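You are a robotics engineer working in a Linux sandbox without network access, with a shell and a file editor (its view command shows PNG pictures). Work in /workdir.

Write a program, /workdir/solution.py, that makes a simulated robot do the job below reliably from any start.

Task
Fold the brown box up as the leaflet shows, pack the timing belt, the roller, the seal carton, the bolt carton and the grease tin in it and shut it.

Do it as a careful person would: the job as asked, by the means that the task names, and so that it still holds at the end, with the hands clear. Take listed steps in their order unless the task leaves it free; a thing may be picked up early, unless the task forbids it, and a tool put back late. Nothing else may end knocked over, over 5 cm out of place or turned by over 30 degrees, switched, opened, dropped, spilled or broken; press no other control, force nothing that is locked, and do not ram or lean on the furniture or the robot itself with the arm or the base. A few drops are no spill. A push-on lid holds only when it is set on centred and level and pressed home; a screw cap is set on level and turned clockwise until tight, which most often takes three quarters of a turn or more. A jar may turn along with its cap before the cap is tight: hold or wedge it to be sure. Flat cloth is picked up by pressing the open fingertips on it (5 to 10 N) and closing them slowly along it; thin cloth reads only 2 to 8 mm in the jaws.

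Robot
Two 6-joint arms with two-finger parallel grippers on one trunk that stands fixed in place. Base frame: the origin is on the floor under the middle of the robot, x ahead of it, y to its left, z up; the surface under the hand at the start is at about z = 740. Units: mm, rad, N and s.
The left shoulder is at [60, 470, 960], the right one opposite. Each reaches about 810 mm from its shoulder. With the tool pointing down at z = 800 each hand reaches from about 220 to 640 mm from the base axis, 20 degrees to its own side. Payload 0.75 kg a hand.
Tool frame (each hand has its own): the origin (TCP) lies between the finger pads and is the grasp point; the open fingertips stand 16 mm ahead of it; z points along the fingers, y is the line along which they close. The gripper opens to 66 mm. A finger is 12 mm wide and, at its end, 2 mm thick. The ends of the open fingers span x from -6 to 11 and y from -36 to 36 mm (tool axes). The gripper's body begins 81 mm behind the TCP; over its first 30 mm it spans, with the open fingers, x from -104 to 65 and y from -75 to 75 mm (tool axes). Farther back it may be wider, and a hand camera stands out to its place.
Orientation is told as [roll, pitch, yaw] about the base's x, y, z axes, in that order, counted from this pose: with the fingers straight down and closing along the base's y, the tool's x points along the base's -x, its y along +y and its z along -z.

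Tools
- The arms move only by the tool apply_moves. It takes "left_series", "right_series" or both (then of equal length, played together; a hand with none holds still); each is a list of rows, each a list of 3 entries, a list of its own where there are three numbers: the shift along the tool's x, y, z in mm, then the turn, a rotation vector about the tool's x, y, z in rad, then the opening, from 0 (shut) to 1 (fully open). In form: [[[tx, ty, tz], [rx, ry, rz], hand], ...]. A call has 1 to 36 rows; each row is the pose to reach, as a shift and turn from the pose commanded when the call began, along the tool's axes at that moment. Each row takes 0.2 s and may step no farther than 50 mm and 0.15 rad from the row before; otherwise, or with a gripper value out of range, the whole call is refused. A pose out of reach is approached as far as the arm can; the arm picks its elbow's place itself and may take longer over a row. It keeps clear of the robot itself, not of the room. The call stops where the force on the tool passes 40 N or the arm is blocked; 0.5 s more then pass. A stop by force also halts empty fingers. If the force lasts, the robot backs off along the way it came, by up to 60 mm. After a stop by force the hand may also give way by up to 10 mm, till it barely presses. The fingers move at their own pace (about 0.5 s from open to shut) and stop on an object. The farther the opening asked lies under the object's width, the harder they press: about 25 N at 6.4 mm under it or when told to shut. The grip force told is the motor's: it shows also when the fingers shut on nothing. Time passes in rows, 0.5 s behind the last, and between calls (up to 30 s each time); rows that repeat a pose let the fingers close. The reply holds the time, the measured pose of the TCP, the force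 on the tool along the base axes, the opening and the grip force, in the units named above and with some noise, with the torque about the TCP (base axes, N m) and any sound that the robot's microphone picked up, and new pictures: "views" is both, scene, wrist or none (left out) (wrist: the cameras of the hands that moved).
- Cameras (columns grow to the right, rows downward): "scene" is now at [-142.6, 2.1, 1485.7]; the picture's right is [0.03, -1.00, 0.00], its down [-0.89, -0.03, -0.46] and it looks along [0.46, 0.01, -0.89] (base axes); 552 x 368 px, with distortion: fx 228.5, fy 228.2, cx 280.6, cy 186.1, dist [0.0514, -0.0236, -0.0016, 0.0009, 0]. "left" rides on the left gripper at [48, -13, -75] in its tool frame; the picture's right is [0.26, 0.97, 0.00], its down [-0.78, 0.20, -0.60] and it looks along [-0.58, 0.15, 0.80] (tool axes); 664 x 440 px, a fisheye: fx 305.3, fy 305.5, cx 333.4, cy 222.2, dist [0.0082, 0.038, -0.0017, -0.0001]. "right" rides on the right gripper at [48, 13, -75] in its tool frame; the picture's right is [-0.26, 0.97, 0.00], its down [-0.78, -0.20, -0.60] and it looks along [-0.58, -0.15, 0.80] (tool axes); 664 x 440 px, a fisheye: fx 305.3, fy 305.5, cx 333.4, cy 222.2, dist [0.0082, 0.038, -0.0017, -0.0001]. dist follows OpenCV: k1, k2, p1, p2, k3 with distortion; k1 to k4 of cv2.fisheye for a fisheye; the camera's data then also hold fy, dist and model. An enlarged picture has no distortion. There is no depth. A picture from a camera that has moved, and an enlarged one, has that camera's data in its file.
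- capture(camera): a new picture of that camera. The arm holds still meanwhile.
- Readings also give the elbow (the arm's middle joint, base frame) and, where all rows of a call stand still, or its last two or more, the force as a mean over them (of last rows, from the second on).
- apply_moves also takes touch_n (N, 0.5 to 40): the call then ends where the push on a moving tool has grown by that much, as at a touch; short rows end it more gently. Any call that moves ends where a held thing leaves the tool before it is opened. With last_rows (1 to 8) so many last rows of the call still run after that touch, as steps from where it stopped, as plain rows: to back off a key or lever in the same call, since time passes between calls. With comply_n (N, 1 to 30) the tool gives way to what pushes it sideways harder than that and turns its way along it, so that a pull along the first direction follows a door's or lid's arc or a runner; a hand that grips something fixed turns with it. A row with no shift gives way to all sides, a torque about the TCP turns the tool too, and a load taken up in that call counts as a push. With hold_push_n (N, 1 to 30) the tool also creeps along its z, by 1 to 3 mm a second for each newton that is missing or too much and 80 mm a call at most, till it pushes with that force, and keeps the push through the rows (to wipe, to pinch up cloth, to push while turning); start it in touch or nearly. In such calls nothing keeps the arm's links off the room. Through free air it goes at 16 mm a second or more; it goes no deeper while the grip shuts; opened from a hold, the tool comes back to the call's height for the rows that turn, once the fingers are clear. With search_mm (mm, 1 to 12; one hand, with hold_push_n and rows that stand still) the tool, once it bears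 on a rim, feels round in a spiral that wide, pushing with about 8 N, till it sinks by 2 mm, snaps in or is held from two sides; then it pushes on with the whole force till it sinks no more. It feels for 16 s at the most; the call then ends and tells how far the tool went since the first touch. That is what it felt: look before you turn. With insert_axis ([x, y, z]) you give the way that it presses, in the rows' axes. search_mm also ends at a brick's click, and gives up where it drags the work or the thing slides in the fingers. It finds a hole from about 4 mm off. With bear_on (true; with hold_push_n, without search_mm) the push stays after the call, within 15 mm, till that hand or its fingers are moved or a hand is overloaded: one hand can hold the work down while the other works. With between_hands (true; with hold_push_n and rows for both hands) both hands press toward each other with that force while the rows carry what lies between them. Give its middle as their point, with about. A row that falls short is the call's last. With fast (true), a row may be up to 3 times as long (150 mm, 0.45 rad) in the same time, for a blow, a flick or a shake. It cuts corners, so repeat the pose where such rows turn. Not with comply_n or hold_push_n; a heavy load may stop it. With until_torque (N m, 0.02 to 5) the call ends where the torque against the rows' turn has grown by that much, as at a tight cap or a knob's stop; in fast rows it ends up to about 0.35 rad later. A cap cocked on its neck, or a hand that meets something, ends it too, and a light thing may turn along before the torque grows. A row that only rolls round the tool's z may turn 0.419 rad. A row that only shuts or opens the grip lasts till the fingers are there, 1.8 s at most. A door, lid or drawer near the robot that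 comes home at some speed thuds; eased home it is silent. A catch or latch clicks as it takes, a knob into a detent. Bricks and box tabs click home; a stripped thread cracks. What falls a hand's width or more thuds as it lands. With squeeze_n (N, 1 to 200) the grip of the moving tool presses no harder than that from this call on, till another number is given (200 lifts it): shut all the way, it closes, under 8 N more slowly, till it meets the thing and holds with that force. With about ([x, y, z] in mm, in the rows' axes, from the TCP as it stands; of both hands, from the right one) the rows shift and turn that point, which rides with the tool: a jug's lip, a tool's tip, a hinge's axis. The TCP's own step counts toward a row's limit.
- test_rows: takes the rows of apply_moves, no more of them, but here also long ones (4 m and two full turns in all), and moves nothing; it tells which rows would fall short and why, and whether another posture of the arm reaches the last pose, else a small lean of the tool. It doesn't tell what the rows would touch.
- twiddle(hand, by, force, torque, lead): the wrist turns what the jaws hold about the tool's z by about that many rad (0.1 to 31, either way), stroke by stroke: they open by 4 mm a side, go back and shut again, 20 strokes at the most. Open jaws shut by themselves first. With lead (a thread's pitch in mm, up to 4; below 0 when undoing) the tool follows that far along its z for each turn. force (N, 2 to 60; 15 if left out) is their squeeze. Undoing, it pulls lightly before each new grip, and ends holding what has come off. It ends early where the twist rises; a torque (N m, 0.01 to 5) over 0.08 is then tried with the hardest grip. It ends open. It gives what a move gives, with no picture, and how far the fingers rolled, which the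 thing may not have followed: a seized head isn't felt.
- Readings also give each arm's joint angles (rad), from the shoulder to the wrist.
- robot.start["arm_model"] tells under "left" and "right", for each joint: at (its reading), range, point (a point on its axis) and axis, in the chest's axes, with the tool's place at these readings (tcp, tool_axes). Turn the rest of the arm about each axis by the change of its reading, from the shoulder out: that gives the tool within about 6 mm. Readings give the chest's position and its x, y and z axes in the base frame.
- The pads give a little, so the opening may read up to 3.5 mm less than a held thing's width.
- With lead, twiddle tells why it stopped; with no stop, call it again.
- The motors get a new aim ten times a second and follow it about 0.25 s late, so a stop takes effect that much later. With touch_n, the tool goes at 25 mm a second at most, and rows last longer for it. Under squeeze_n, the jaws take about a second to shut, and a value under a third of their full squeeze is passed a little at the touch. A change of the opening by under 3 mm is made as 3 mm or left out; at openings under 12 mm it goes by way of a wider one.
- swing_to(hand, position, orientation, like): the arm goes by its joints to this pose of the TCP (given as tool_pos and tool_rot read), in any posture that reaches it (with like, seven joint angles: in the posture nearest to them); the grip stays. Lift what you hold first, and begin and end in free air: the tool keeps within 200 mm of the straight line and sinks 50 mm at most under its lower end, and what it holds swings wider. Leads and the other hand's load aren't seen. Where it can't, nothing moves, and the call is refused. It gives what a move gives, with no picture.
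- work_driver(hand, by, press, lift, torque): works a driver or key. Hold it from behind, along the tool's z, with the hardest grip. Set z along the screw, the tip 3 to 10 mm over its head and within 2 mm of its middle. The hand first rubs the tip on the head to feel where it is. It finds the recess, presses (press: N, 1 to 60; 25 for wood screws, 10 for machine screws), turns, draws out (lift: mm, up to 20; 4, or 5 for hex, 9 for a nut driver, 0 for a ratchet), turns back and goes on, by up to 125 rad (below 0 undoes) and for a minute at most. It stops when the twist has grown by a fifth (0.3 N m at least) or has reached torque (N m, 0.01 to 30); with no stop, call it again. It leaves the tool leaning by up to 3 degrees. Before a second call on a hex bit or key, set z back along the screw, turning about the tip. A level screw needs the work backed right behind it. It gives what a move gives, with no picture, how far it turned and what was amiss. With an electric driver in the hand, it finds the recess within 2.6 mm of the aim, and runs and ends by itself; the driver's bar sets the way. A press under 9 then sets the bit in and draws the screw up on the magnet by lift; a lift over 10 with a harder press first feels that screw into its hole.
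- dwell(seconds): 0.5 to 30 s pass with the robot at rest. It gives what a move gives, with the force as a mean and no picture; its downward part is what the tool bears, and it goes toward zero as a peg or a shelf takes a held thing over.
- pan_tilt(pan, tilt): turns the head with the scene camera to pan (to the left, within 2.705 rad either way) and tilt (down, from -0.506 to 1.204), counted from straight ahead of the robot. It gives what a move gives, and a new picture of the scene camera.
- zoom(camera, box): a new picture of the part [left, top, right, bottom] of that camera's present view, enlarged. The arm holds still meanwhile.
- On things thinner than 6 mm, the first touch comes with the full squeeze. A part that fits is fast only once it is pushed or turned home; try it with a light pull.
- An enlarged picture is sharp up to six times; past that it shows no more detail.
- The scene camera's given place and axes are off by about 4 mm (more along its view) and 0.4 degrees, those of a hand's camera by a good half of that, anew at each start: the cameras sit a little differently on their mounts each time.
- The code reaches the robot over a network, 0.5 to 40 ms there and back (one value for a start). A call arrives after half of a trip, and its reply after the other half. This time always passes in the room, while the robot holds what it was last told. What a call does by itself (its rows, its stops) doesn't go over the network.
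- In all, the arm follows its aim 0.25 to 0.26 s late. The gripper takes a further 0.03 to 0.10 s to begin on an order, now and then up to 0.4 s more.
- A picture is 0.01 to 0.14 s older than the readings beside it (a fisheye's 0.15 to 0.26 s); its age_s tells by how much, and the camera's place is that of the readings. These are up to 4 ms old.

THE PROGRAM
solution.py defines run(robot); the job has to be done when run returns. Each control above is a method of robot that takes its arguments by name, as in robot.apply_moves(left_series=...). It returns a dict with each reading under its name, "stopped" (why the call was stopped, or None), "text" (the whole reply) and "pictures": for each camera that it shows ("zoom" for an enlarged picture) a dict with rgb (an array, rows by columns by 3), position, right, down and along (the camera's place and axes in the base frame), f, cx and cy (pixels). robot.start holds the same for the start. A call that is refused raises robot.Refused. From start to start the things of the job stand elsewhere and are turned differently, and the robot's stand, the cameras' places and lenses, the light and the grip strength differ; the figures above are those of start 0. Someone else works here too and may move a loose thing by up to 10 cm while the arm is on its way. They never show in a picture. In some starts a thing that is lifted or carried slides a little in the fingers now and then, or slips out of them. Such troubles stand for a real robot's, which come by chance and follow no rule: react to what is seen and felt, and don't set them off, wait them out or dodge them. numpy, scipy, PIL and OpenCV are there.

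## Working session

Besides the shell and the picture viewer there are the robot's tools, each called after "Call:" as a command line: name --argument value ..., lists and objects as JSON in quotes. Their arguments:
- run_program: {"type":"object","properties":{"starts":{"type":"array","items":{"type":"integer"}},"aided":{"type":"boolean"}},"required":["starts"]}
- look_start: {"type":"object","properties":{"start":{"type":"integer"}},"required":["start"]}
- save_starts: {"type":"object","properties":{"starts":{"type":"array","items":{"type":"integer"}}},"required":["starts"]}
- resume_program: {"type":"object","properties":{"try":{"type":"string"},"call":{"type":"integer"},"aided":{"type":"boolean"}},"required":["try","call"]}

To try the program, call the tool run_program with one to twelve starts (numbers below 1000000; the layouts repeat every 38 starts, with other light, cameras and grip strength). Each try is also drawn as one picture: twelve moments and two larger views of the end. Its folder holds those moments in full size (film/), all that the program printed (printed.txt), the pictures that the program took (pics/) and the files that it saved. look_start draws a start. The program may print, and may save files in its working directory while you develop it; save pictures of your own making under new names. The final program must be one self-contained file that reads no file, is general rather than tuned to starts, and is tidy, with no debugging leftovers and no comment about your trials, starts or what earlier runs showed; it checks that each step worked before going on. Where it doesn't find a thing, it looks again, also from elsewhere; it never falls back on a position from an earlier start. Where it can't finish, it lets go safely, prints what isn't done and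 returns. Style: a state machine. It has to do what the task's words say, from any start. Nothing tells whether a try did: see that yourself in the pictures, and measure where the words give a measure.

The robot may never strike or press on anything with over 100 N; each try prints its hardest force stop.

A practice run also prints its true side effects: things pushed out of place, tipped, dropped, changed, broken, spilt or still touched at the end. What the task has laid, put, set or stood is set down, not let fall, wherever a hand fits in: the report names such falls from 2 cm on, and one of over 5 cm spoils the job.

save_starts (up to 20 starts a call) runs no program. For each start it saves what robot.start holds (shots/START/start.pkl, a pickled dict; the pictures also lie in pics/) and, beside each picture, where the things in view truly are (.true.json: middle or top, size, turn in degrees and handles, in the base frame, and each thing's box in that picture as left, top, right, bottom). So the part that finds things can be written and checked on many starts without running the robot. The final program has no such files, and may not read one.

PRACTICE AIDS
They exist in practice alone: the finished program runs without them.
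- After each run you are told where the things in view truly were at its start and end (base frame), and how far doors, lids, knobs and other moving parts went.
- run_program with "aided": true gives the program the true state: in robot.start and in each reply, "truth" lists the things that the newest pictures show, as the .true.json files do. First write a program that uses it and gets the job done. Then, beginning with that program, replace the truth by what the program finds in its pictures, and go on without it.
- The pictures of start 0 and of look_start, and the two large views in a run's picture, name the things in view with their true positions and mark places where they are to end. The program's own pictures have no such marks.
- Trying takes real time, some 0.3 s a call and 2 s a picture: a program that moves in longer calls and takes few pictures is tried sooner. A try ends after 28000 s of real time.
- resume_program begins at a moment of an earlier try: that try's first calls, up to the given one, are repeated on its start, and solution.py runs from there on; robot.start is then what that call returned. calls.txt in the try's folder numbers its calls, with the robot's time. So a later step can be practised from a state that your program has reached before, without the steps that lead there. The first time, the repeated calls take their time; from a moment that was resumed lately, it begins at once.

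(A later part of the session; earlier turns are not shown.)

Call:
run_program --starts '[128,129,130,131,132,133,134,135,136,149,150,151]'

```text
start 128: the program ran to its end; ended at 1729 s after 912 calls; force stops 0; side effects: none; picture: runs/168_start128/film.png
truly, at the start (base frame, mm): brown box middle [396.0, -116.0, 741.0], turned -1.0 degrees; timing belt middle [501.0, -496.0, 753.0], turned 5.0 degrees; brown box inside top [396.0, -114.0, 743.0], turned -1.0 degrees; roller middle [660.0, -323.0, 753.0], turned -17.0 degrees; seal carton middle [349.0, 329.0, 751.0], turned 73.0 degrees; bolt carton middle [726.0, 268.0, 752.0], turned 86.0 degrees; grease tin middle [540.0, 298.0, 752.0], turned -76.0 degrees; brown box front wall middle [393.0, -231.0, 741.0], turned to -0.0 degrees (shut 90.0, open 0.0); brown box wall top middle [392.0, -259.0, 741.0], turned to -0.0 degrees (shut 90.0, open 0.0); scrap tray middle [475.0, 660.0, 753.0], turned -90.0 degrees; brown box inner wall middle [391.0, -286.0, 741.0], turned to 0.0 degrees (shut 90.0, open 0.0); brown box left front ear middle [267.0, -230.0, 741.0], turned to -0.0 degrees (shut 90.0, open 0.0); brown box left side middle [270.0, -113.0, 741.0], turned to 0.0 degrees (shut 90.0, open 0.0); brown box right front ear middle [518.0, -236.0, 741.0], turned to -0.0 degrees (shut 90.0, open 0.0); brown box right side middle [521.0, -119.0, 741.0], turned to 0.0 degrees (shut 90.0, open 0.0); brown box back wall middle [399.0, 0.0, 741.0], turned to -0.0 degrees (shut 90.0, open 0.0)
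truly, at the end (base frame, mm): brown box middle [379.0, -18.0, 741.0], turned 0.0 degrees; brown box inside top [379.0, -17.0, 743.0], turned 0.0 degrees; grease tin middle [441.0, 20.0, 755.0], turned 102.0 degrees; vice jaw middle [233.0, -830.0, 950.0], slid to -0.0 (shut 0.0, open 80.0); vice screw bar middle [158.0, -830.0, 926.0], turned to -0.0 degrees (shut 0.0, open 200.0); scrap tray middle [475.0, 660.0, 753.0], turned -90.0 degrees
truly, parts that move: brown box front wall turns from 90 (shut) to 0 (open) degrees: -0 at the start, -0.2 to 90.6 on the way, 89.4 at the end; brown box wall top turns from 90 (shut) to 0 (open) degrees: -0 at the start, -0 to 97.8 on the way, 93.3 at the end; brown box inner wall turns from 90 (shut) to 0 (open) degrees: 0 at the start, 0 to 110 on the way, 85.9 at the end; brown box left front ear turns from 90 (shut) to 0 (open) degrees: -0 at the start, -74.6 to 148.5 on the way, 89.6 at the end; brown box left side turns from 90 (shut) to 0 (open) degrees: 0 at the start, 0 to 159.7 on the way, 89.6 at the end; brown box right front ear turns from 90 (shut) to 0 (open) degrees: -0 at the start, -76.6 to 162.2 on the way, 89.6 at the end; brown box right side turns from 90 (shut) to 0 (open) degrees: 0 at the start, 0 to 160.4 on the way, 89.6 at the end; brown box back wall turns from 90 (shut) to 0 (open) degrees: -0 at the start, -0.2 to 90.5 on the way, 87.4 at the end
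Failed to raise the far side: the seal carton is not in the fingers.
The box is folded, packed and shut.

start 129: the program ran to its end; ended at 1791 s after 926 calls; force stops 0; side effects: none; picture: runs/168_start129/film.png
truly, at the start (base frame, mm): brown box middle [411.0, -88.0, 741.0], turned -11.0 degrees; timing belt middle [704.0, -333.0, 753.0], turned 121.0 degrees; brown box inside top [412.0, -86.0, 743.0], turned -11.0 degrees; roller middle [508.0, -453.0, 753.0], turned 67.0 degrees; seal carton middle [339.0, 365.0, 751.0], turned 151.0 degrees; bolt carton middle [516.0, 348.0, 752.0], turned 82.0 degrees; grease tin middle [727.0, 370.0, 752.0], turned -102.0 degrees; brown box left lid wing middle [343.0, 160.0, 741.0], turned to 0.0 degrees (shut 90.0, open 0.0); brown box left back ear middle [311.0, 50.0, 741.0], turned to 0.0 degrees (shut 90.0, open 0.0); brown box lid middle [456.0, 134.0, 741.0], turned to 0.0 degrees (shut 90.0, open 0.0); brown box back wall middle [434.0, 26.0, 741.0], turned to -0.0 degrees (shut 90.0, open 0.0); brown box left side middle [288.0, -63.0, 741.0], turned to 0.0 degrees (shut 90.0, open 0.0); brown box lid flap middle [477.0, 238.0, 741.0], turned to 0.0 degrees (shut 90.0, open 0.0); brown box left front ear middle [265.0, -178.0, 741.0], turned to -0.0 degrees (shut 90.0, open 0.0); brown box front wall middle [388.0, -201.0, 741.0], turned to -0.0 degrees (shut 90.0, open 0.0); brown box right lid wing middle [570.0, 114.0, 741.0], turned to 0.0 degrees (shut 90.0, open 0.0)
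truly, at the end (base frame, mm): brown box middle [375.0, -25.0, 741.0], turned 0.0 degrees; brown box inside top [375.0, -23.0, 743.0], turned 0.0 degrees; grease tin middle [436.0, 15.0, 755.0], turned -103.0 degrees; vice jaw middle [283.0, -780.0, 950.0], slid to -0.0 (shut 0.0, open 80.0); vice screw bar middle [208.0, -780.0, 926.0], turned to -0.0 degrees (shut 0.0, open 200.0); scrap tray middle [525.0, 710.0, 753.0], turned -90.0 degrees
truly, parts that move: brown box left lid wing turns from 90 (shut) to 0 (open) degrees: 0 at the start, 0 to 161.1 on the way, 89.7 at the end; brown box left back ear turns from 90 (shut) to 0 (open) degrees: 0 at the start, -66 to 156.3 on the way, 89.5 at the end; brown box lid turns from 90 (shut) to 0 (open) degrees: 0 at the start, -0.4 to 90.2 on the way, 90.2 at the end; brown box back wall turns from 90 (shut) to 0 (open) degrees: -0 at the start, -0.2 to 90.5 on the way, 89.5 at the end; brown box left side turns from 90 (shut) to 0 (open) degrees: 0 at the start, 0 to 157.4 on the way, 89 at the end; brown box lid flap turns from 90 (shut) to 0 (open) degrees: 0 at the start, 0 to 110.7 on the way, 89.8 at the end; brown box left front ear turns from 90 (shut) to 0 (open) degrees: -0 at the start, -66 to 146.4 on the way, 89.6 at the end; brown box front wall turns from 90 (shut) to 0 (open) degrees: -0 at the start, -0.2 to 90.7 on the way, 89.4 at the end
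The box is folded, packed and shut.

start 130: the program ran to its end; ended at 1788 s after 936 calls; force stops 1, the hardest at 40 N; side effects: none; picture: runs/168_start130/film.png
truly, at the start (base frame, mm): brown box middle [501.0, -34.0, 741.0], turned 10.0 degrees; timing belt middle [623.0, -364.0, 753.0], turned 139.0 degrees; brown box inside top [501.0, -32.0, 743.0], turned 10.0 degrees; roller middle [378.0, -267.0, 753.0], turned 112.0 degrees; seal carton middle [372.0, 463.0, 751.0], turned 147.0 degrees; bolt carton middle [488.0, 397.0, 752.0], turned 177.0 degrees; grease tin middle [567.0, 499.0, 752.0], turned 174.0 degrees; brown box lid flap middle [443.0, 294.0, 741.0], turned to 0.0 degrees (shut 90.0, open 0.0); brown box lid middle [462.0, 189.0, 741.0], turned to 0.0 degrees (shut 90.0, open 0.0); brown box right lid wing middle [575.0, 212.0, 741.0], turned to 0.0 degrees (shut 90.0, open 0.0); brown box left lid wing middle [347.0, 172.0, 741.0], turned to 0.0 degrees (shut 90.0, open 0.0); brown box left side middle [377.0, -56.0, 741.0], turned to 0.0 degrees (shut 90.0, open 0.0); brown box left front ear middle [398.0, -171.0, 741.0], turned to -0.0 degrees (shut 90.0, open 0.0); brown box left back ear middle [357.0, 58.0, 741.0], turned to 0.0 degrees (shut 90.0, open 0.0); brown box back wall middle [481.0, 80.0, 741.0], turned to -0.0 degrees (shut 90.0, open 0.0); brown box right back ear middle [604.0, 101.0, 741.0], turned to 0.0 degrees (shut 90.0, open 0.0)
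truly, at the end (base frame, mm): brown box middle [382.0, -27.0, 741.0], turned -1.0 degrees; brown box inside top [382.0, -25.0, 743.0], turned -1.0 degrees; grease tin middle [446.0, 12.0, 755.0], turned -100.0 degrees; vice jaw middle [283.0, -680.0, 950.0], slid to -0.0 (shut 0.0, open 80.0); vice screw bar middle [208.0, -680.0, 926.0], turned to -0.0 degrees (shut 0.0, open 200.0)
truly, parts that move: brown box lid flap turns from 90 (shut) to 0 (open) degrees: 0 at the start, 0 to 107.3 on the way, 86.9 at the end; brown box lid turns from 90 (shut) to 0 (open) degrees: 0 at the start, -0.2 to 92.7 on the way, 92.7 at the end; brown box right lid wing turns from 90 (shut) to 0 (open) degrees: 0 at the start, 0 to 163.7 on the way, 89.4 at the end; brown box left lid wing turns from 90 (shut) to 0 (open) degrees: 0 at the start, 0 to 160.6 on the way, 89.6 at the end; brown box left side turns from 90 (shut) to 0 (open) degrees: 0 at the start, 0 to 159.2 on the way, 89.7 at the end; brown box left front ear turns from 90 (shut) to 0 (open) degrees: -0 at the start, -72.1 to 155.5 on the way, 89.6 at the end; brown box left back ear turns from 90 (shut) to 0 (open) degrees: 0 at the start, -72.1 to 160.5 on the way, 89.4 at the end; brown box back wall turns from 90 (shut) to 0 (open) degrees: -0 at the start, -0.2 to 90.5 on the way, 87.4 at the end
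Failed to raise the near wing: a move was stopped: stopped in row 5 (left hand): the force on the tool passed its limit at 40 N (the readings are from after the stop); the commanded pose is now the measured one.
The box is folded, packed and shut.

start 131: the program ran to its end; ended at 1804 s after 935 calls; force stops 0; side effects: none; picture: runs/168_start131/film.png
truly, at the start (base frame, mm): brown box middle [475.0, -13.0, 741.0], turned 8.0 degrees; timing belt middle [567.0, -311.0, 753.0], turned 85.0 degrees; brown box inside top [475.0, -12.0, 743.0], turned 8.0 degrees; roller middle [438.0, -391.0, 753.0], turned -54.0 degrees; seal carton middle [588.0, 482.0, 751.0], turned -111.0 degrees; bolt carton middle [430.0, 410.0, 752.0], turned 42.0 degrees; grease tin middle [657.0, 404.0, 752.0], turned 23.0 degrees; brown box left front ear middle [368.0, -148.0, 741.0], turned to -0.0 degrees (shut 90.0, open 0.0); brown box left side middle [351.0, -32.0, 741.0], turned to 0.0 degrees (shut 90.0, open 0.0); brown box left lid wing middle [327.0, 197.0, 741.0], turned to 0.0 degrees (shut 90.0, open 0.0); brown box lid middle [442.0, 210.0, 741.0], turned to 0.0 degrees (shut 90.0, open 0.0); brown box lid flap middle [427.0, 315.0, 741.0], turned to 0.0 degrees (shut 90.0, open 0.0); brown box front wall middle [492.0, -128.0, 741.0], turned to -0.0 degrees (shut 90.0, open 0.0); brown box left back ear middle [334.0, 82.0, 741.0], turned to 0.0 degrees (shut 90.0, open 0.0); brown box wall top middle [496.0, -155.0, 741.0], turned to -0.0 degrees (shut 90.0, open 0.0); brown box back wall middle [458.0, 101.0, 741.0], turned to -0.0 degrees (shut 90.0, open 0.0)
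truly, at the end (base frame, mm): brown box middle [375.0, -26.0, 741.0], turned -2.0 degrees; brown box inside top [375.0, -24.0, 743.0], turned -2.0 degrees; roller middle [436.0, -58.0, 756.0], turned 128.0 degrees; bolt carton middle [377.0, -57.0, 755.0], turned -91.0 degrees; grease tin middle [437.0, 14.0, 755.0], turned 53.0 degrees; vice jaw middle [283.0, -680.0, 950.0], slid to -0.0 (shut 0.0, open 80.0); vice screw bar middle [208.0, -680.0, 926.0], turned to -0.0 degrees (shut 0.0, open 200.0)
truly, parts that move: brown box left front ear turns from 90 (shut) to 0 (open) degrees: -0 at the start, -72.4 to 146.5 on the way, 89.6 at the end; brown box left side turns from 90 (shut) to 0 (open) degrees: 0 at the start, 0 to 159.3 on the way, 89.6 at the end; brown box left lid wing turns from 90 (shut) to 0 (open) degrees: 0 at the start, 0 to 161.5 on the way, 87.8 at the end; brown box lid turns from 90 (shut) to 0 (open) degrees: 0 at the start, -0.5 to 92.8 on the way, 92.8 at the end; brown box lid flap turns from 90 (shut) to 0 (open) degrees: 0 at the start, 0 to 108.5 on the way, 86.8 at the end; brown box front wall turns from 90 (shut) to 0 (open) degrees: -0 at the start, -0.2 to 90.7 on the way, 89.4 at the end; brown box left back ear turns from 90 (shut) to 0 (open) degrees: 0 at the start, -72.3 to 158.8 on the way, 89.4 at the end; brown box wall top turns from 90 (shut) to 0 (open) degrees: -0 at the start, -0 to 97.5 on the way, 93.8 at the end
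The box is folded, packed and shut.

start 132: the program ran to its end; ended at 1843 s after 975 calls; force stops 0; side effects: none; picture: runs/168_start132/film.png
truly, at the start (base frame, mm): brown box middle [348.0, -158.0, 741.0], turned 7.0 degrees; timing belt middle [462.0, -467.0, 753.0], turned 128.0 degrees; brown box inside top [348.0, -156.0, 743.0], turned 7.0 degrees; roller middle [298.0, -490.0, 753.0], turned 42.0 degrees; seal carton middle [575.0, 200.0, 751.0], turned -99.0 degrees; bolt carton middle [366.0, 359.0, 752.0], turned 98.0 degrees; grease tin middle [480.0, 279.0, 752.0], turned 152.0 degrees; brown box front wall middle [363.0, -272.0, 741.0], turned to -0.0 degrees (shut 90.0, open 0.0); brown box wall top middle [366.0, -300.0, 741.0], turned to -0.0 degrees (shut 90.0, open 0.0); brown box right side middle [473.0, -142.0, 741.0], turned to 0.0 degrees (shut 90.0, open 0.0); brown box right front ear middle [487.0, -258.0, 741.0], turned to -0.0 degrees (shut 90.0, open 0.0); brown box inner wall middle [370.0, -326.0, 741.0], turned to 0.0 degrees (shut 90.0, open 0.0); brown box lid middle [319.0, 67.0, 741.0], turned to 0.0 degrees (shut 90.0, open 0.0); brown box lid flap middle [306.0, 172.0, 741.0], turned to 0.0 degrees (shut 90.0, open 0.0); brown box right lid wing middle [434.0, 85.0, 741.0], turned to 0.0 degrees (shut 90.0, open 0.0); brown box left side middle [223.0, -174.0, 741.0], turned to 0.0 degrees (shut 90.0, open 0.0)
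truly, at the end (base frame, mm): brown box middle [377.0, -28.0, 741.0], turned -3.0 degrees; brown box inside top [377.0, -26.0, 743.0], turned -3.0 degrees; grease tin middle [443.0, 8.0, 755.0], turned -177.0 degrees; scrap tray middle [375.0, 660.0, 753.0], turned -90.0 degrees; vice jaw middle [133.0, -830.0, 950.0], slid to -0.0 (shut 0.0, open 80.0)
truly, parts that move: brown box front wall turns from 90 (shut) to 0 (open) degrees: -0 at the start, -0.2 to 90.6 on the way, 89.4 at the end; brown box wall top turns from 90 (shut) to 0 (open) degrees: -0 at the start, -0 to 94 on the way, 90.5 at the end; brown box right side turns from 90 (shut) to 0 (open) degrees: 0 at the start, 0 to 160.6 on the way, 89.3 at the end; brown box right front ear turns from 90 (shut) to 0 (open) degrees: -0 at the start, -77.5 to 148.5 on the way, 89.6 at the end; brown box inner wall turns from 90 (shut) to 0 (open) degrees: 0 at the start, -0.1 to 129.3 on the way, 88.7 at the end; brown box lid turns from 90 (shut) to 0 (open) degrees: 0 at the start, -0.3 to 92.8 on the way, 92.8 at the end; brown box lid flap turns from 90 (shut) to 0 (open) degrees: 0 at the start, 0 to 110.9 on the way, 86.8 at the end; brown box right lid wing turns from 90 (shut) to 0 (open) degrees: 0 at the start, 0 to 159.2 on the way, 87.7 at the end
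The box is folded, packed and shut.

start 133: the program ran to its end; ended at 1799 s after 968 calls; force stops 0; side effects: none; picture: runs/168_start133/film.png
truly, at the start (base frame, mm): brown box middle [328.0, -68.0, 741.0], turned 25.0 degrees; timing belt middle [494.0, -430.0, 753.0], turned -20.0 degrees; brown box inside top [327.0, -67.0, 743.0], turned 25.0 degrees; roller middle [358.0, -466.0, 753.0], turned -18.0 degrees; seal carton middle [400.0, 382.0, 751.0], turned 116.0 degrees; bolt carton middle [617.0, 185.0, 752.0], turned -31.0 degrees; grease tin middle [496.0, 230.0, 752.0], turned 154.0 degrees; brown box right back ear middle [393.0, 89.0, 741.0], turned to 0.0 degrees (shut 90.0, open 0.0); brown box right lid wing middle [336.0, 189.0, 741.0], turned to 0.0 degrees (shut 90.0, open 0.0); brown box back wall middle [279.0, 37.0, 741.0], turned to -0.0 degrees (shut 90.0, open 0.0); brown box lid middle [232.0, 137.0, 741.0], turned to -0.0 degrees (shut 90.0, open 0.0); brown box right side middle [442.0, -15.0, 741.0], turned to 0.0 degrees (shut 90.0, open 0.0); brown box front wall middle [377.0, -173.0, 741.0], turned to -0.0 degrees (shut 90.0, open 0.0); brown box wall top middle [388.0, -198.0, 741.0], turned to -0.0 degrees (shut 90.0, open 0.0); brown box lid flap middle [187.0, 233.0, 741.0], turned to 0.0 degrees (shut 90.0, open 0.0); brown box left front ear middle [264.0, -228.0, 741.0], turned to -0.0 degrees (shut 90.0, open 0.0)
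truly, at the end (base frame, mm): brown box middle [385.0, -23.0, 741.0], turned -1.0 degrees; brown box inside top [385.0, -21.0, 743.0], turned -1.0 degrees; grease tin middle [446.0, 14.0, 755.0], turned -85.0 degrees; vice jaw middle [183.0, -830.0, 950.0], slid to -0.0 (shut 0.0, open 80.0); scrap tray middle [425.0, 660.0, 753.0], turned -90.0 degrees
truly, parts that move: brown box right back ear turns from 90 (shut) to 0 (open) degrees: 0 at the start, -37.2 to 150.8 on the way, 89.4 at the end; brown box right lid wing turns from 90 (shut) to 0 (open) degrees: 0 at the start, 0 to 160.2 on the way, 87.8 at the end; brown box back wall turns from 90 (shut) to 0 (open) degrees: -0 at the start, -0.2 to 90.5 on the way, 87.4 at the end; brown box lid turns from 90 (shut) to 0 (open) degrees: -0 at the start, -1.1 to 92.8 on the way, 92.8 at the end; brown box right side turns from 90 (shut) to 0 (open) degrees: 0 at the start, 0 to 149.2 on the way, 89.6 at the end; brown box front wall turns from 90 (shut) to 0 (open) degrees: -0 at the start, -0.2 to 90.6 on the way, 89.4 at the end; brown box wall top turns from 90 (shut) to 0 (open) degrees: -0 at the start, -0.1 to 97.5 on the way, 93.8 at the end; brown box lid flap turns from 90 (shut) to 0 (open) degrees: 0 at the start, 0 to 112.6 on the way, 86.8 at the end
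Failed to raise the far side: a part slipped out of the fingers.
Failed to raise the near side: a part slipped out of the fingers.
Failed to raise the near side: a part slipped out of the fingers.
The box is folded, packed and shut.

start 134: the program ran to its end; ended at 1816 s after 950 calls; force stops 1, the hardest at 40 N; side effects: none; picture: runs/168_start134/film.png
truly, at the start (base frame, mm): brown box middle [301.0, -110.0, 741.0], turned -14.0 degrees; timing belt middle [615.0, -427.0, 753.0], turned 69.0 degrees; brown box inside top [301.0, -109.0, 743.0], turned -14.0 degrees; roller middle [379.0, -412.0, 753.0], turned -108.0 degrees; seal carton middle [325.0, 339.0, 751.0], turned 176.0 degrees; bolt carton middle [471.0, 265.0, 752.0], turned -140.0 degrees; grease tin middle [699.0, 256.0, 752.0], turned -107.0 degrees; brown box front wall middle [272.0, -223.0, 741.0], turned to -0.0 degrees (shut 90.0, open 0.0); brown box right side middle [423.0, -142.0, 741.0], turned to 0.0 degrees (shut 90.0, open 0.0); brown box wall top middle [265.0, -249.0, 741.0], turned to -0.0 degrees (shut 90.0, open 0.0); brown box right front ear middle [393.0, -255.0, 741.0], turned to -0.0 degrees (shut 90.0, open 0.0); brown box inner wall middle [259.0, -275.0, 741.0], turned to 0.0 degrees (shut 90.0, open 0.0); brown box back wall middle [330.0, 2.0, 741.0], turned to -0.0 degrees (shut 90.0, open 0.0); brown box left back ear middle [208.0, 32.0, 741.0], turned to 0.0 degrees (shut 90.0, open 0.0); brown box left lid wing middle [246.0, 141.0, 741.0], turned to 0.0 degrees (shut 90.0, open 0.0); brown box lid middle [357.0, 109.0, 741.0], turned to 0.0 degrees (shut 90.0, open 0.0)
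truly, at the end (base frame, mm): brown box middle [382.0, -22.0, 741.0], turned 1.0 degrees; brown box inside top [382.0, -20.0, 743.0], turned 1.0 degrees; grease tin middle [444.0, 17.0, 755.0], turned -78.0 degrees; vice jaw middle [183.0, -830.0, 950.0], slid to -0.0 (shut 0.0, open 80.0); scrap tray middle [425.0, 660.0, 753.0], turned -90.0 degrees
truly, parts that move: brown box front wall turns from 90 (shut) to 0 (open) degrees: -0 at the start, -0.2 to 90.9 on the way, 89.4 at the end; brown box right side turns from 90 (shut) to 0 (open) degrees: 0 at the start, 0 to 157.9 on the way, 89.6 at the end; brown box wall top turns from 90 (shut) to 0 (open) degrees: -0 at the start, -0 to 97.5 on the way, 93.6 at the end; brown box right front ear turns from 90 (shut) to 0 (open) degrees: -0 at the start, -66.2 to 144.8 on the way, 89.6 at the end; brown box inner wall turns from 90 (shut) to 0 (open) degrees: 0 at the start, -0.1 to 109.8 on the way, 85.5 at the end; brown box back wall turns from 90 (shut) to 0 (open) degrees: -0 at the start, -0.2 to 90.5 on the way, 87.3 at the end; brown box left back ear turns from 90 (shut) to 0 (open) degrees: 0 at the start, -72.1 to 156.6 on the way, 89.4 at the end; brown box left lid wing turns from 90 (shut) to 0 (open) degrees: 0 at the start, 0 to 160.6 on the way, 89.6 at the end
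Failed to raise the near side: a move was stopped: stopped in row 4 (right hand): the force on the tool passed its limit at 40 N (the readings are from after the stop); the commanded pose is now the measured one.
The box is folded, packed and shut.

start 135: the program ran to its end; ended at 1838 s after 957 calls; force stops 1, the hardest at 40 N; side effects: none; picture: runs/168_start135/film.png
truly, at the start (base frame, mm): brown box middle [429.0, -123.0, 741.0], turned 25.0 degrees; timing belt middle [637.0, -443.0, 753.0], turned 146.0 degrees; brown box inside top [428.0, -122.0, 743.0], turned 25.0 degrees; roller middle [296.0, -400.0, 753.0], turned -13.0 degrees; seal carton middle [421.0, 302.0, 751.0], turned 39.0 degrees; bolt carton middle [514.0, 274.0, 752.0], turned -144.0 degrees; grease tin middle [715.0, 287.0, 752.0], turned -15.0 degrees; brown box left side middle [314.0, -176.0, 741.0], turned to 0.0 degrees (shut 90.0, open 0.0); brown box left front ear middle [364.0, -282.0, 741.0], turned to -0.0 degrees (shut 90.0, open 0.0); brown box front wall middle [477.0, -228.0, 741.0], turned to -0.0 degrees (shut 90.0, open 0.0); brown box wall top middle [489.0, -253.0, 741.0], turned to -0.0 degrees (shut 90.0, open 0.0); brown box left back ear middle [266.0, -71.0, 741.0], turned to 0.0 degrees (shut 90.0, open 0.0); brown box back wall middle [380.0, -18.0, 741.0], turned to -0.0 degrees (shut 90.0, open 0.0); brown box inner wall middle [500.0, -277.0, 741.0], turned to 0.0 degrees (shut 90.0, open 0.0); brown box lid middle [334.0, 82.0, 741.0], turned to 0.0 degrees (shut 90.0, open 0.0); brown box right side middle [543.0, -70.0, 741.0], turned to 0.0 degrees (shut 90.0, open 0.0)
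truly, at the end (base frame, mm): brown box middle [373.0, -17.0, 741.0], turned -1.0 degrees; brown box inside top [373.0, -15.0, 743.0], turned -1.0 degrees; grease tin middle [432.0, 18.0, 755.0], turned 12.0 degrees; vice jaw middle [233.0, -830.0, 950.0], slid to -0.0 (shut 0.0, open 80.0); vice screw bar middle [158.0, -830.0, 926.0], turned to -0.0 degrees (shut 0.0, open 200.0); scrap tray middle [475.0, 660.0, 753.0], turned -90.0 degrees
truly, parts that move: brown box left side turns from 90 (shut) to 0 (open) degrees: 0 at the start, 0 to 159.3 on the way, 89.4 at the end; brown box left front ear turns from 90 (shut) to 0 (open) degrees: -0 at the start, -73.3 to 149.3 on the way, 89.6 at the end; brown box front wall turns from 90 (shut) to 0 (open) degrees: -0 at the start, -0.2 to 90.6 on the way, 89.4 at the end; brown box wall top turns from 90 (shut) to 0 (open) degrees: -0 at the start, -0 to 94.6 on the way, 90.4 at the end; brown box left back ear turns from 90 (shut) to 0 (open) degrees: 0 at the start, -73.3 to 156.9 on the way, 89.4 at the end; brown box back wall turns from 90 (shut) to 0 (open) degrees: -0 at the start, -0.2 to 90.5 on the way, 87.3 at the end; brown box inner wall turns from 90 (shut) to 0 (open) degrees: 0 at the start, 0 to 133.4 on the way, 89.2 at the end; brown box lid turns from 90 (shut) to 0 (open) degrees: 0 at the start, -0.3 to 92.8 on the way, 92.8 at the end
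Failed to raise the far side: the bolt carton is not in the fingers.
Failed to lock the front wall: a move was stopped: stopped in row 5 (left hand): the force on the tool passed its limit at 40 N (the readings are from after the stop); the commanded pose is now the measured one.
The box is folded, packed and shut.

start 136: the program ran to its end; ended at 1725 s after 918 calls; force stops 0; side effects: none; picture: runs/168_start136/film.png
truly, at the start (base frame, mm): brown box middle [482.0, -4.0, 741.0], turned -12.0 degrees; timing belt middle [644.0, -331.0, 753.0], turned 160.0 degrees; brown box inside top [482.0, -2.0, 743.0], turned -12.0 degrees; roller middle [364.0, -315.0, 753.0], turned -45.0 degrees; seal carton middle [511.0, 508.0, 751.0], turned -134.0 degrees; bolt carton middle [445.0, 362.0, 752.0], turned -119.0 degrees; grease tin middle [611.0, 397.0, 752.0], turned -66.0 degrees; brown box left front ear middle [335.0, -93.0, 741.0], turned to -0.0 degrees (shut 90.0, open 0.0); brown box left side middle [359.0, 22.0, 741.0], turned to 0.0 degrees (shut 90.0, open 0.0); brown box front wall middle [458.0, -117.0, 741.0], turned to -0.0 degrees (shut 90.0, open 0.0); brown box wall top middle [452.0, -144.0, 741.0], turned to -0.0 degrees (shut 90.0, open 0.0); brown box inner wall middle [447.0, -170.0, 741.0], turned to 0.0 degrees (shut 90.0, open 0.0); brown box left lid wing middle [417.0, 245.0, 741.0], turned to 0.0 degrees (shut 90.0, open 0.0); brown box left back ear middle [383.0, 135.0, 741.0], turned to 0.0 degrees (shut 90.0, open 0.0); brown box lid middle [529.0, 217.0, 741.0], turned to 0.0 degrees (shut 90.0, open 0.0); brown box right front ear middle [580.0, -145.0, 741.0], turned to -0.0 degrees (shut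 90.0, open 0.0)
truly, at the end (base frame, mm): brown box middle [375.0, -22.0, 741.0], turned -2.0 degrees; brown box inside top [376.0, -20.0, 743.0], turned -2.0 degrees; roller middle [435.0, -51.0, 756.0], turned 132.0 degrees; grease tin middle [442.0, 18.0, 755.0], turned -14.0 degrees; vice jaw middle [283.0, -730.0, 950.0], slid to -0.0 (shut 0.0, open 80.0); vice screw bar middle [208.0, -730.0, 926.0], turned to -0.0 degrees (shut 0.0, open 200.0)
truly, parts that move: brown box left front ear turns from 90 (shut) to 0 (open) degrees: -0 at the start, -68.5 to 145.1 on the way, 89.6 at the end; brown box left side turns from 90 (shut) to 0 (open) degrees: 0 at the start, 0 to 157.8 on the way, 89.6 at the end; brown box front wall turns from 90 (shut) to 0 (open) degrees: -0 at the start, -0.2 to 90 on the way, 89.4 at the end; brown box wall top turns from 90 (shut) to 0 (open) degrees: -0 at the start, -0 to 95.2 on the way, 93.3 at the end; brown box inner wall turns from 90 (shut) to 0 (open) degrees: 0 at the start, 0 to 110.3 on the way, 85.9 at the end; brown box left lid wing turns from 90 (shut) to 0 (open) degrees: 0 at the start, 0 to 159.3 on the way, 89.4 at the end; brown box left back ear turns from 90 (shut) to 0 (open) degrees: 0 at the start, -68.5 to 155.8 on the way, 89.4 at the end; brown box lid turns from 90 (shut) to 0 (open) degrees: 0 at the start, -0.5 to 92.7 on the way, 92.7 at the end
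Failed to pack the roller: the roller is not in the fingers.
The box is folded, packed and shut.

start 149: the program ran to its end; ended at 1720 s after 902 calls; force stops 0; side effects: none; picture: runs/168_start149/film.png
truly, at the start (base frame, mm): brown box middle [367.0, -89.0, 741.0], turned 18.0 degrees; timing belt middle [422.0, -440.0, 753.0], turned -18.0 degrees; brown box inside top [366.0, -88.0, 743.0], turned 18.0 degrees; roller middle [298.0, -420.0, 753.0], turned 69.0 degrees; seal carton middle [447.0, 288.0, 751.0], turned -12.0 degrees; bolt carton middle [542.0, 237.0, 752.0], turned 152.0 degrees; grease tin middle [718.0, 226.0, 752.0], turned -92.0 degrees; brown box front wall middle [402.0, -200.0, 741.0], turned to -0.0 degrees (shut 90.0, open 0.0); brown box wall top middle [410.0, -226.0, 741.0], turned to -0.0 degrees (shut 90.0, open 0.0); brown box inner wall middle [419.0, -251.0, 741.0], turned to -0.0 degrees (shut 90.0, open 0.0); brown box left front ear middle [283.0, -239.0, 741.0], turned to -0.0 degrees (shut 90.0, open 0.0); brown box back wall middle [332.0, 21.0, 741.0], turned to -0.0 degrees (shut 90.0, open 0.0); brown box lid middle [298.0, 126.0, 741.0], turned to -0.0 degrees (shut 90.0, open 0.0); brown box left side middle [247.0, -127.0, 741.0], turned to 0.0 degrees (shut 90.0, open 0.0); brown box right front ear middle [522.0, -163.0, 741.0], turned to -0.0 degrees (shut 90.0, open 0.0); brown box right back ear middle [452.0, 59.0, 741.0], turned to 0.0 degrees (shut 90.0, open 0.0)
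truly, at the end (base frame, mm): brown box middle [379.0, -22.0, 741.0], turned -1.0 degrees; brown box inside top [379.0, -20.0, 743.0], turned -1.0 degrees; grease tin middle [445.0, 14.0, 755.0], turned -62.0 degrees; vice jaw middle [233.0, -830.0, 950.0], slid to -0.0 (shut 0.0, open 80.0); vice screw bar middle [158.0, -830.0, 926.0], turned to -0.0 degrees (shut 0.0, open 200.0); scrap tray middle [475.0, 660.0, 753.0], turned -90.0 degrees
truly, parts that move: brown box front wall turns from 90 (shut) to 0 (open) degrees: -0 at the start, -0.2 to 90.7 on the way, 89.4 at the end; brown box wall top turns from 90 (shut) to 0 (open) degrees: -0 at the start, -0.1 to 94.2 on the way, 91.3 at the end; brown box inner wall turns from 90 (shut) to 0 (open) degrees: -0 at the start, -0 to 130.9 on the way, 87.9 at the end; brown box left front ear turns from 90 (shut) to 0 (open) degrees: -0 at the start, -67 to 145.9 on the way, 89.6 at the end; brown box back wall turns from 90 (shut) to 0 (open) degrees: -0 at the start, -0.7 to 90.5 on the way, 87.3 at the end; brown box lid turns from 90 (shut) to 0 (open) degrees: -0 at the start, -0.4 to 92.8 on the way, 92.8 at the end; brown box left side turns from 90 (shut) to 0 (open) degrees: 0 at the start, 0 to 157.3 on the way, 89.3 at the end; brown box right front ear turns from 90 (shut) to 0 (open) degrees: -0 at the start, -76.7 to 147.9 on the way, 89.6 at the end
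The box is folded, packed and shut.

start 150: the program ran to its end; ended at 2687 s after 1172 calls; force stops 0; side effects: none; picture: runs/168_start150/film.png
truly, at the start (base frame, mm): brown box middle [392.0, -202.0, 741.0], turned -7.0 degrees; timing belt middle [538.0, -569.0, 753.0], turned -77.0 degrees; brown box inside top [392.0, -200.0, 743.0], turned -7.0 degrees; roller middle [420.0, -463.0, 753.0], turned 9.0 degrees; seal carton middle [385.0, 229.0, 751.0], turned -95.0 degrees; bolt carton middle [386.0, 317.0, 752.0], turned 109.0 degrees; grease tin middle [540.0, 199.0, 752.0], turned 140.0 degrees; brown box left lid wing middle [306.0, 40.0, 741.0], turned to 0.0 degrees (shut 90.0, open 0.0); brown box lid middle [421.0, 22.0, 741.0], turned to 0.0 degrees (shut 90.0, open 0.0); brown box lid flap middle [434.0, 128.0, 741.0], turned to 0.0 degrees (shut 90.0, open 0.0); brown box left back ear middle [282.0, -72.0, 741.0], turned to 0.0 degrees (shut 90.0, open 0.0); brown box back wall middle [406.0, -87.0, 741.0], turned to -0.0 degrees (shut 90.0, open 0.0); brown box left side middle [267.0, -186.0, 741.0], turned to 0.0 degrees (shut 90.0, open 0.0); brown box front wall middle [377.0, -317.0, 741.0], turned to -0.0 degrees (shut 90.0, open 0.0); brown box wall top middle [373.0, -344.0, 741.0], turned to -0.0 degrees (shut 90.0, open 0.0); brown box left front ear middle [252.0, -302.0, 741.0], turned to -0.0 degrees (shut 90.0, open 0.0)
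truly, at the end (base frame, mm): brown box middle [382.0, -19.0, 741.0], turned 1.0 degrees; timing belt middle [329.0, -14.0, 756.0], turned 91.0 degrees; brown box inside top [382.0, -17.0, 743.0], turned 1.0 degrees; roller middle [447.0, -48.0, 756.0], turned -169.0 degrees; seal carton middle [385.0, 19.0, 754.0], turned -90.0 degrees; bolt carton middle [593.0, 6.0, 772.0], turned -26.0 degrees; grease tin middle [558.0, 348.0, 752.0], turned 141.0 degrees; brown box lid flap middle [379.0, 235.0, 908.0], turned to 54.7 degrees (shut 90.0, open 0.0); scrap tray middle [475.0, 610.0, 753.0], turned -90.0 degrees; brown box left lid wing middle [282.0, 163.0, 845.0], turned to 89.3 degrees (shut 90.0, open 0.0); vice jaw middle [233.0, -880.0, 950.0], slid to -0.0 (shut 0.0, open 80.0); brown box lid middle [379.0, 174.0, 829.0], turned to 6.6 degrees (shut 90.0, open 0.0); vice screw bar middle [158.0, -880.0, 926.0], turned to -0.0 degrees (shut 0.0, open 200.0); brown box right lid wing middle [476.0, 165.0, 845.0], turned to 90.3 degrees (shut 90.0, open 0.0)
truly, parts that move: brown box left lid wing turns from 90 (shut) to 0 (open) degrees: 0 at the start, 0 to 160.8 on the way, 89.3 at the end; brown box lid turns from 90 (shut) to 0 (open) degrees: 0 at the start, -0.4 to 18.6 on the way, 6.6 at the end; brown box lid flap turns from 90 (shut) to 0 (open) degrees: 0 at the start, 0 to 101.7 on the way, 54.7 at the end; brown box left back ear turns from 90 (shut) to 0 (open) degrees: 0 at the start, -70.8 to 158.5 on the way, 89.2 at the end; brown box back wall turns from 90 (shut) to 0 (open) degrees: -0 at the start, -0.2 to 36.8 on the way, 36.6 at the end; brown box left side turns from 90 (shut) to 0 (open) degrees: 0 at the start, 0 to 158.5 on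 the way, 89.8 at the end; brown box front wall turns from 90 (shut) to 0 (open) degrees: -0 at the start, -1.5 to 90.6 on the way, 89.4 at the end; brown box wall top turns from 90 (shut) to 0 (open) degrees: -0 at the start, -0 to 97.5 on the way, 94.1 at the end
Failed to raise the far side: the seal carton is not in the fingers.
Failed to pack the bolt carton: a part slipped out of the fingers.
Failed to pack the bolt carton: the bolt carton cannot be found.
Failed to pack the bolt carton: the bolt carton cannot be found.
Failed to pack the bolt carton: the bolt carton cannot be found.
Failed to pack the bolt carton: the bolt carton cannot be found.
Failed to pack the bolt carton: the bolt carton cannot be found.
Failed to pack the bolt carton: the bolt carton cannot be found.
Failed to pack the bolt carton: the bolt carton cannot be found.
Failed to pack the bolt carton: the bolt carton cannot be found.
Not done: pack the bolt carton, pack the grease tin, shut the box.

start 151: the program ran to its end; ended at 1950 s after 1024 calls; force stops 1, the hardest at 40 N; side effects: none; picture: runs/168_start151/film.png
truly, at the start (base frame, mm): brown box middle [363.0, -47.0, 741.0], turned 36.0 degrees; timing belt middle [634.0, -298.0, 753.0], turned -6.0 degrees; brown box inside top [362.0, -46.0, 743.0], turned 36.0 degrees; roller middle [399.0, -382.0, 753.0], turned -77.0 degrees; seal carton middle [299.0, 372.0, 751.0], turned 113.0 degrees; bolt carton middle [570.0, 272.0, 752.0], turned -138.0 degrees; grease tin middle [519.0, 346.0, 752.0], turned -99.0 degrees; brown box right back ear middle [396.0, 120.0, 741.0], turned to 0.0 degrees (shut 90.0, open 0.0); brown box right lid wing middle [320.0, 206.0, 741.0], turned to 0.0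 degrees (shut 90.0, open 0.0); brown box back wall middle [294.0, 46.0, 741.0], turned to -0.0 degrees (shut 90.0, open 0.0); brown box lid middle [229.0, 135.0, 741.0], turned to -0.0 degrees (shut 90.0, open 0.0); brown box left side middle [261.0, -122.0, 741.0], turned to 0.0 degrees (shut 90.0, open 0.0); brown box right side middle [464.0, 27.0, 741.0], turned to 0.0 degrees (shut 90.0, open 0.0); brown box lid flap middle [166.0, 221.0, 741.0], turned to 0.0 degrees (shut 90.0, open 0.0); brown box left back ear middle [193.0, -29.0, 741.0], turned to 0.0 degrees (shut 90.0, open 0.0); brown box left lid wing middle [133.0, 69.0, 741.0], turned to 0.0 degrees (shut 90.0, open 0.0)
truly, at the end (base frame, mm): brown box middle [381.0, -23.0, 741.0], turned -1.0 degrees; brown box inside top [381.0, -22.0, 743.0], turned -1.0 degrees; grease tin middle [445.0, 16.0, 755.0], turned 18.0 degrees; vice jaw middle [183.0, -780.0, 950.0], slid to -0.0 (shut 0.0, open 80.0); scrap tray middle [425.0, 710.0, 753.0], turned -90.0 degrees
truly, parts that move: brown box right back ear turns from 90 (shut) to 0 (open) degrees: 0 at the start, -76.5 to 157.2 on the way, 89.4 at the end; brown box right lid wing turns from 90 (shut) to 0 (open) degrees: 0 at the start, 0 to 162.9 on the way, 94.4 at the end; brown box back wall turns from 90 (shut) to 0 (open) degrees: -0 at the start, -0.2 to 90.5 on the way, 87.4 at the end; brown box lid turns from 90 (shut) to 0 (open) degrees: -0 at the start, -0.3 to 92.7 on the way, 92.7 at the end; brown box left side turns from 90 (shut) to 0 (open) degrees: 0 at the start, 0 to 158.1 on the way, 89.4 at the end; brown box right side turns from 90 (shut) to 0 (open) degrees: 0 at the start, 0 to 160.4 on the way, 89.5 at the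 end; brown box lid flap turns from 90 (shut) to 0 (open) degrees: 0 at the start, 0 to 109.8 on the way, 86.8 at the end; brown box left back ear turns from 90 (shut) to 0 (open) degrees: 0 at the start, -68.7 to 156.1 on the way, 90 at the end
Failed to raise the far side: the roller is not in the fingers.
Failed to raise the near side: a move was stopped: stopped in row 4 (right hand): the force on the tool passed its limit at 40 N (the readings are from after the stop); the commanded pose is now the measured one.
The box is folded, packed and shut.
```

```bash
cd /workdir && python3 - <<'E'
import glob, re
from PIL import Image
d='runs/168_start150'
P=sorted(glob.glob(d+'/pics/*.png'), key=lambda p:int(re.search(r'(\d+)_[a-z]+\.png',p).group(1)))
print([p.split('/')[-1] for p in P[-75:]])
E
grep -n "zoom" runs/168_start150/calls.txt | tail -60 | awk '{printf "%s ", $1}'
```

```text
['1036_right.png', '1039_right.png', '1042_right.png', '1045_right.png', '1049_right.png', '1051_zoom.png', '1052_zoom.png', '1053_zoom.png', '1054_zoom.png', '1057_left.png', '1061_left.png', '1064_left.png', '1067_left.png', '1071_right.png', '1075_right.png', '1078_right.png', '1081_right.png', '1085_right.png', '1088_right.png', '1090_zoom.png', '1091_zoom.png', '1092_zoom.png', '1093_zoom.png', '1096_left.png', '1100_left.png', '1103_left.png', '1106_left.png', '1110_right.png', '1114_right.png', '1118_right.png', '1121_right.png', '1124_right.png', '1127_right.png', '1129_zoom.png', '1130_zoom.png', '1131_zoom.png', '1132_zoom.png', '1135_left.png', '1139_left.png', '1142_left.png', '1145_left.png', '1149_right.png', '1154_right.png', '1157_right.png', '1160_right.png', '1163_right.png', '1166_right.png', '1168_zoom.png', '1169_zoom.png', '1170_zoom.png', '1171_zoom.png', '1174_left.png',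 '1178_left.png', '1181_left.png', '1184_left.png', '1188_right.png', '1193_right.png', '1196_right.png', '1199_right.png', '1202_right.png', '1205_right.png', '1207_zoom.png', '1208_zoom.png', '1209_zoom.png', '1210_zoom.png', '1213_left.png', '1217_left.png', '1220_left.png', '1223_left.png', '1227_right.png', '1232_right.png', '1235_right.png', '1238_right.png', '1241_right.png', '1244_right.png']
659:659 665:665 677:677 684:684 696:696 714:714 720:720 732:732 733:733 738:738 740:740 766:766 776:776 789:789 790:790 791:791 810:810 811:811 812:812 813:813 831:831 832:832 833:833 834:834 852:852 853:853 854:854 855:855 868:868 869:869 870:870 871:871 907:907 908:908 909:909 910:910 945:945 946:946 947:947 948:948 983:983 984:984 985:985 986:986 1021:1021 1022:1022 1023:1023 1024:1024 1059:1059 1060:1060 1061:1061 1062:1062 1097:1097 1098:1098 1099:1099 1100:1100 1135:1135 1136:1136 1137:1137 1138:1138 
```

View /workdir/runs/168_start150/film.png

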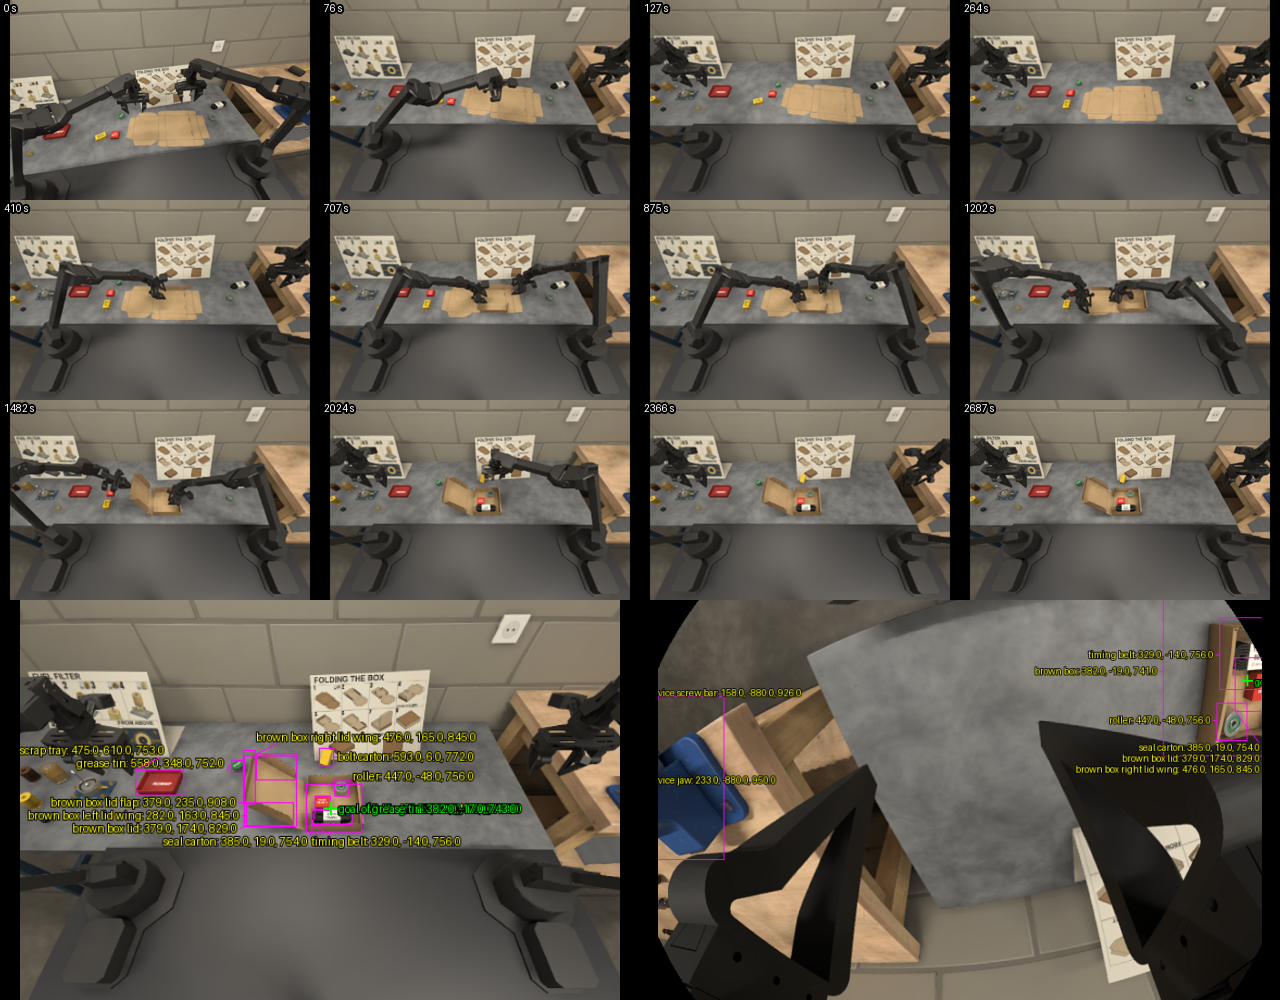

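```bash
cd /workdir && python3 - <<'E'
import glob, re
from PIL import Image, ImageDraw
d='runs/168_start150'
P=sorted(glob.glob(d+'/pics/*.png'), key=lambda p:int(re.search(r'(\d+)_[a-z]+\.png',p).group(1)))
names=[p.split('/')[-1] for p in P]
print([n for n in names if 880<int(n.split('_')[0])<985])
sel=['1210_zoom.png','1223_left.png','1238_right.png','1244_right.png']
S=Image.new('RGB',(1328,880))
for k,n in enumerate(sel):
    im=Image.open(d+'/pics/'+n).convert('RGB'); im.thumbnail((664,440)); ImageDraw.Draw(im).text((4,4),n,fill=(255,255,0)); S.paste(im,((k%2)*664,(k//2)*440))
S.save('dev/look168.png')
E
sed -n 850,875p runs/168_start150/calls.txt | tr '\n' ';'
```

```text
['894_zoom.png', '895_zoom.png', '896_zoom.png', '897_zoom.png', '899_left.png', '915_zoom.png', '916_zoom.png', '917_zoom.png', '918_zoom.png', '920_left.png', '931_zoom.png', '932_zoom.png', '933_zoom.png', '934_zoom.png', '938_left.png', '942_left.png', '945_left.png', '948_left.png', '953_right.png', '957_right.png', '960_right.png', '964_right.png', '967_right.png', '970_right.png', '972_zoom.png', '973_zoom.png', '974_zoom.png', '975_zoom.png', '978_left.png', '982_left.png']
850 1601.8 s apply_moves;851 1609.0 s apply_moves;852 1609.0 s zoom;853 1609.1 s zoom;854 1609.4 s zoom;855 1609.6 s zoom;856 1612.9 s apply_moves;857 1613.8 s apply_moves;858 1615.2 s apply_moves;859 1616.2 s apply_moves;860 1617.1 s apply_moves;861 1618.0 s apply_moves;862 1619.8 s apply_moves;863 1620.9 s apply_moves;864 1627.7 s apply_moves;865 1628.6 s apply_moves;866 1629.4 s swing_to;867 1636.7 s apply_moves;868 1636.8 s zoom;869 1636.9 s zoom;870 1637.1 s zoom;871 1637.3 s zoom;872 1645.2 s apply_moves;873 1646.8 s apply_moves;874 1647.7 s apply_moves;875 1655.6 s apply_moves;
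```

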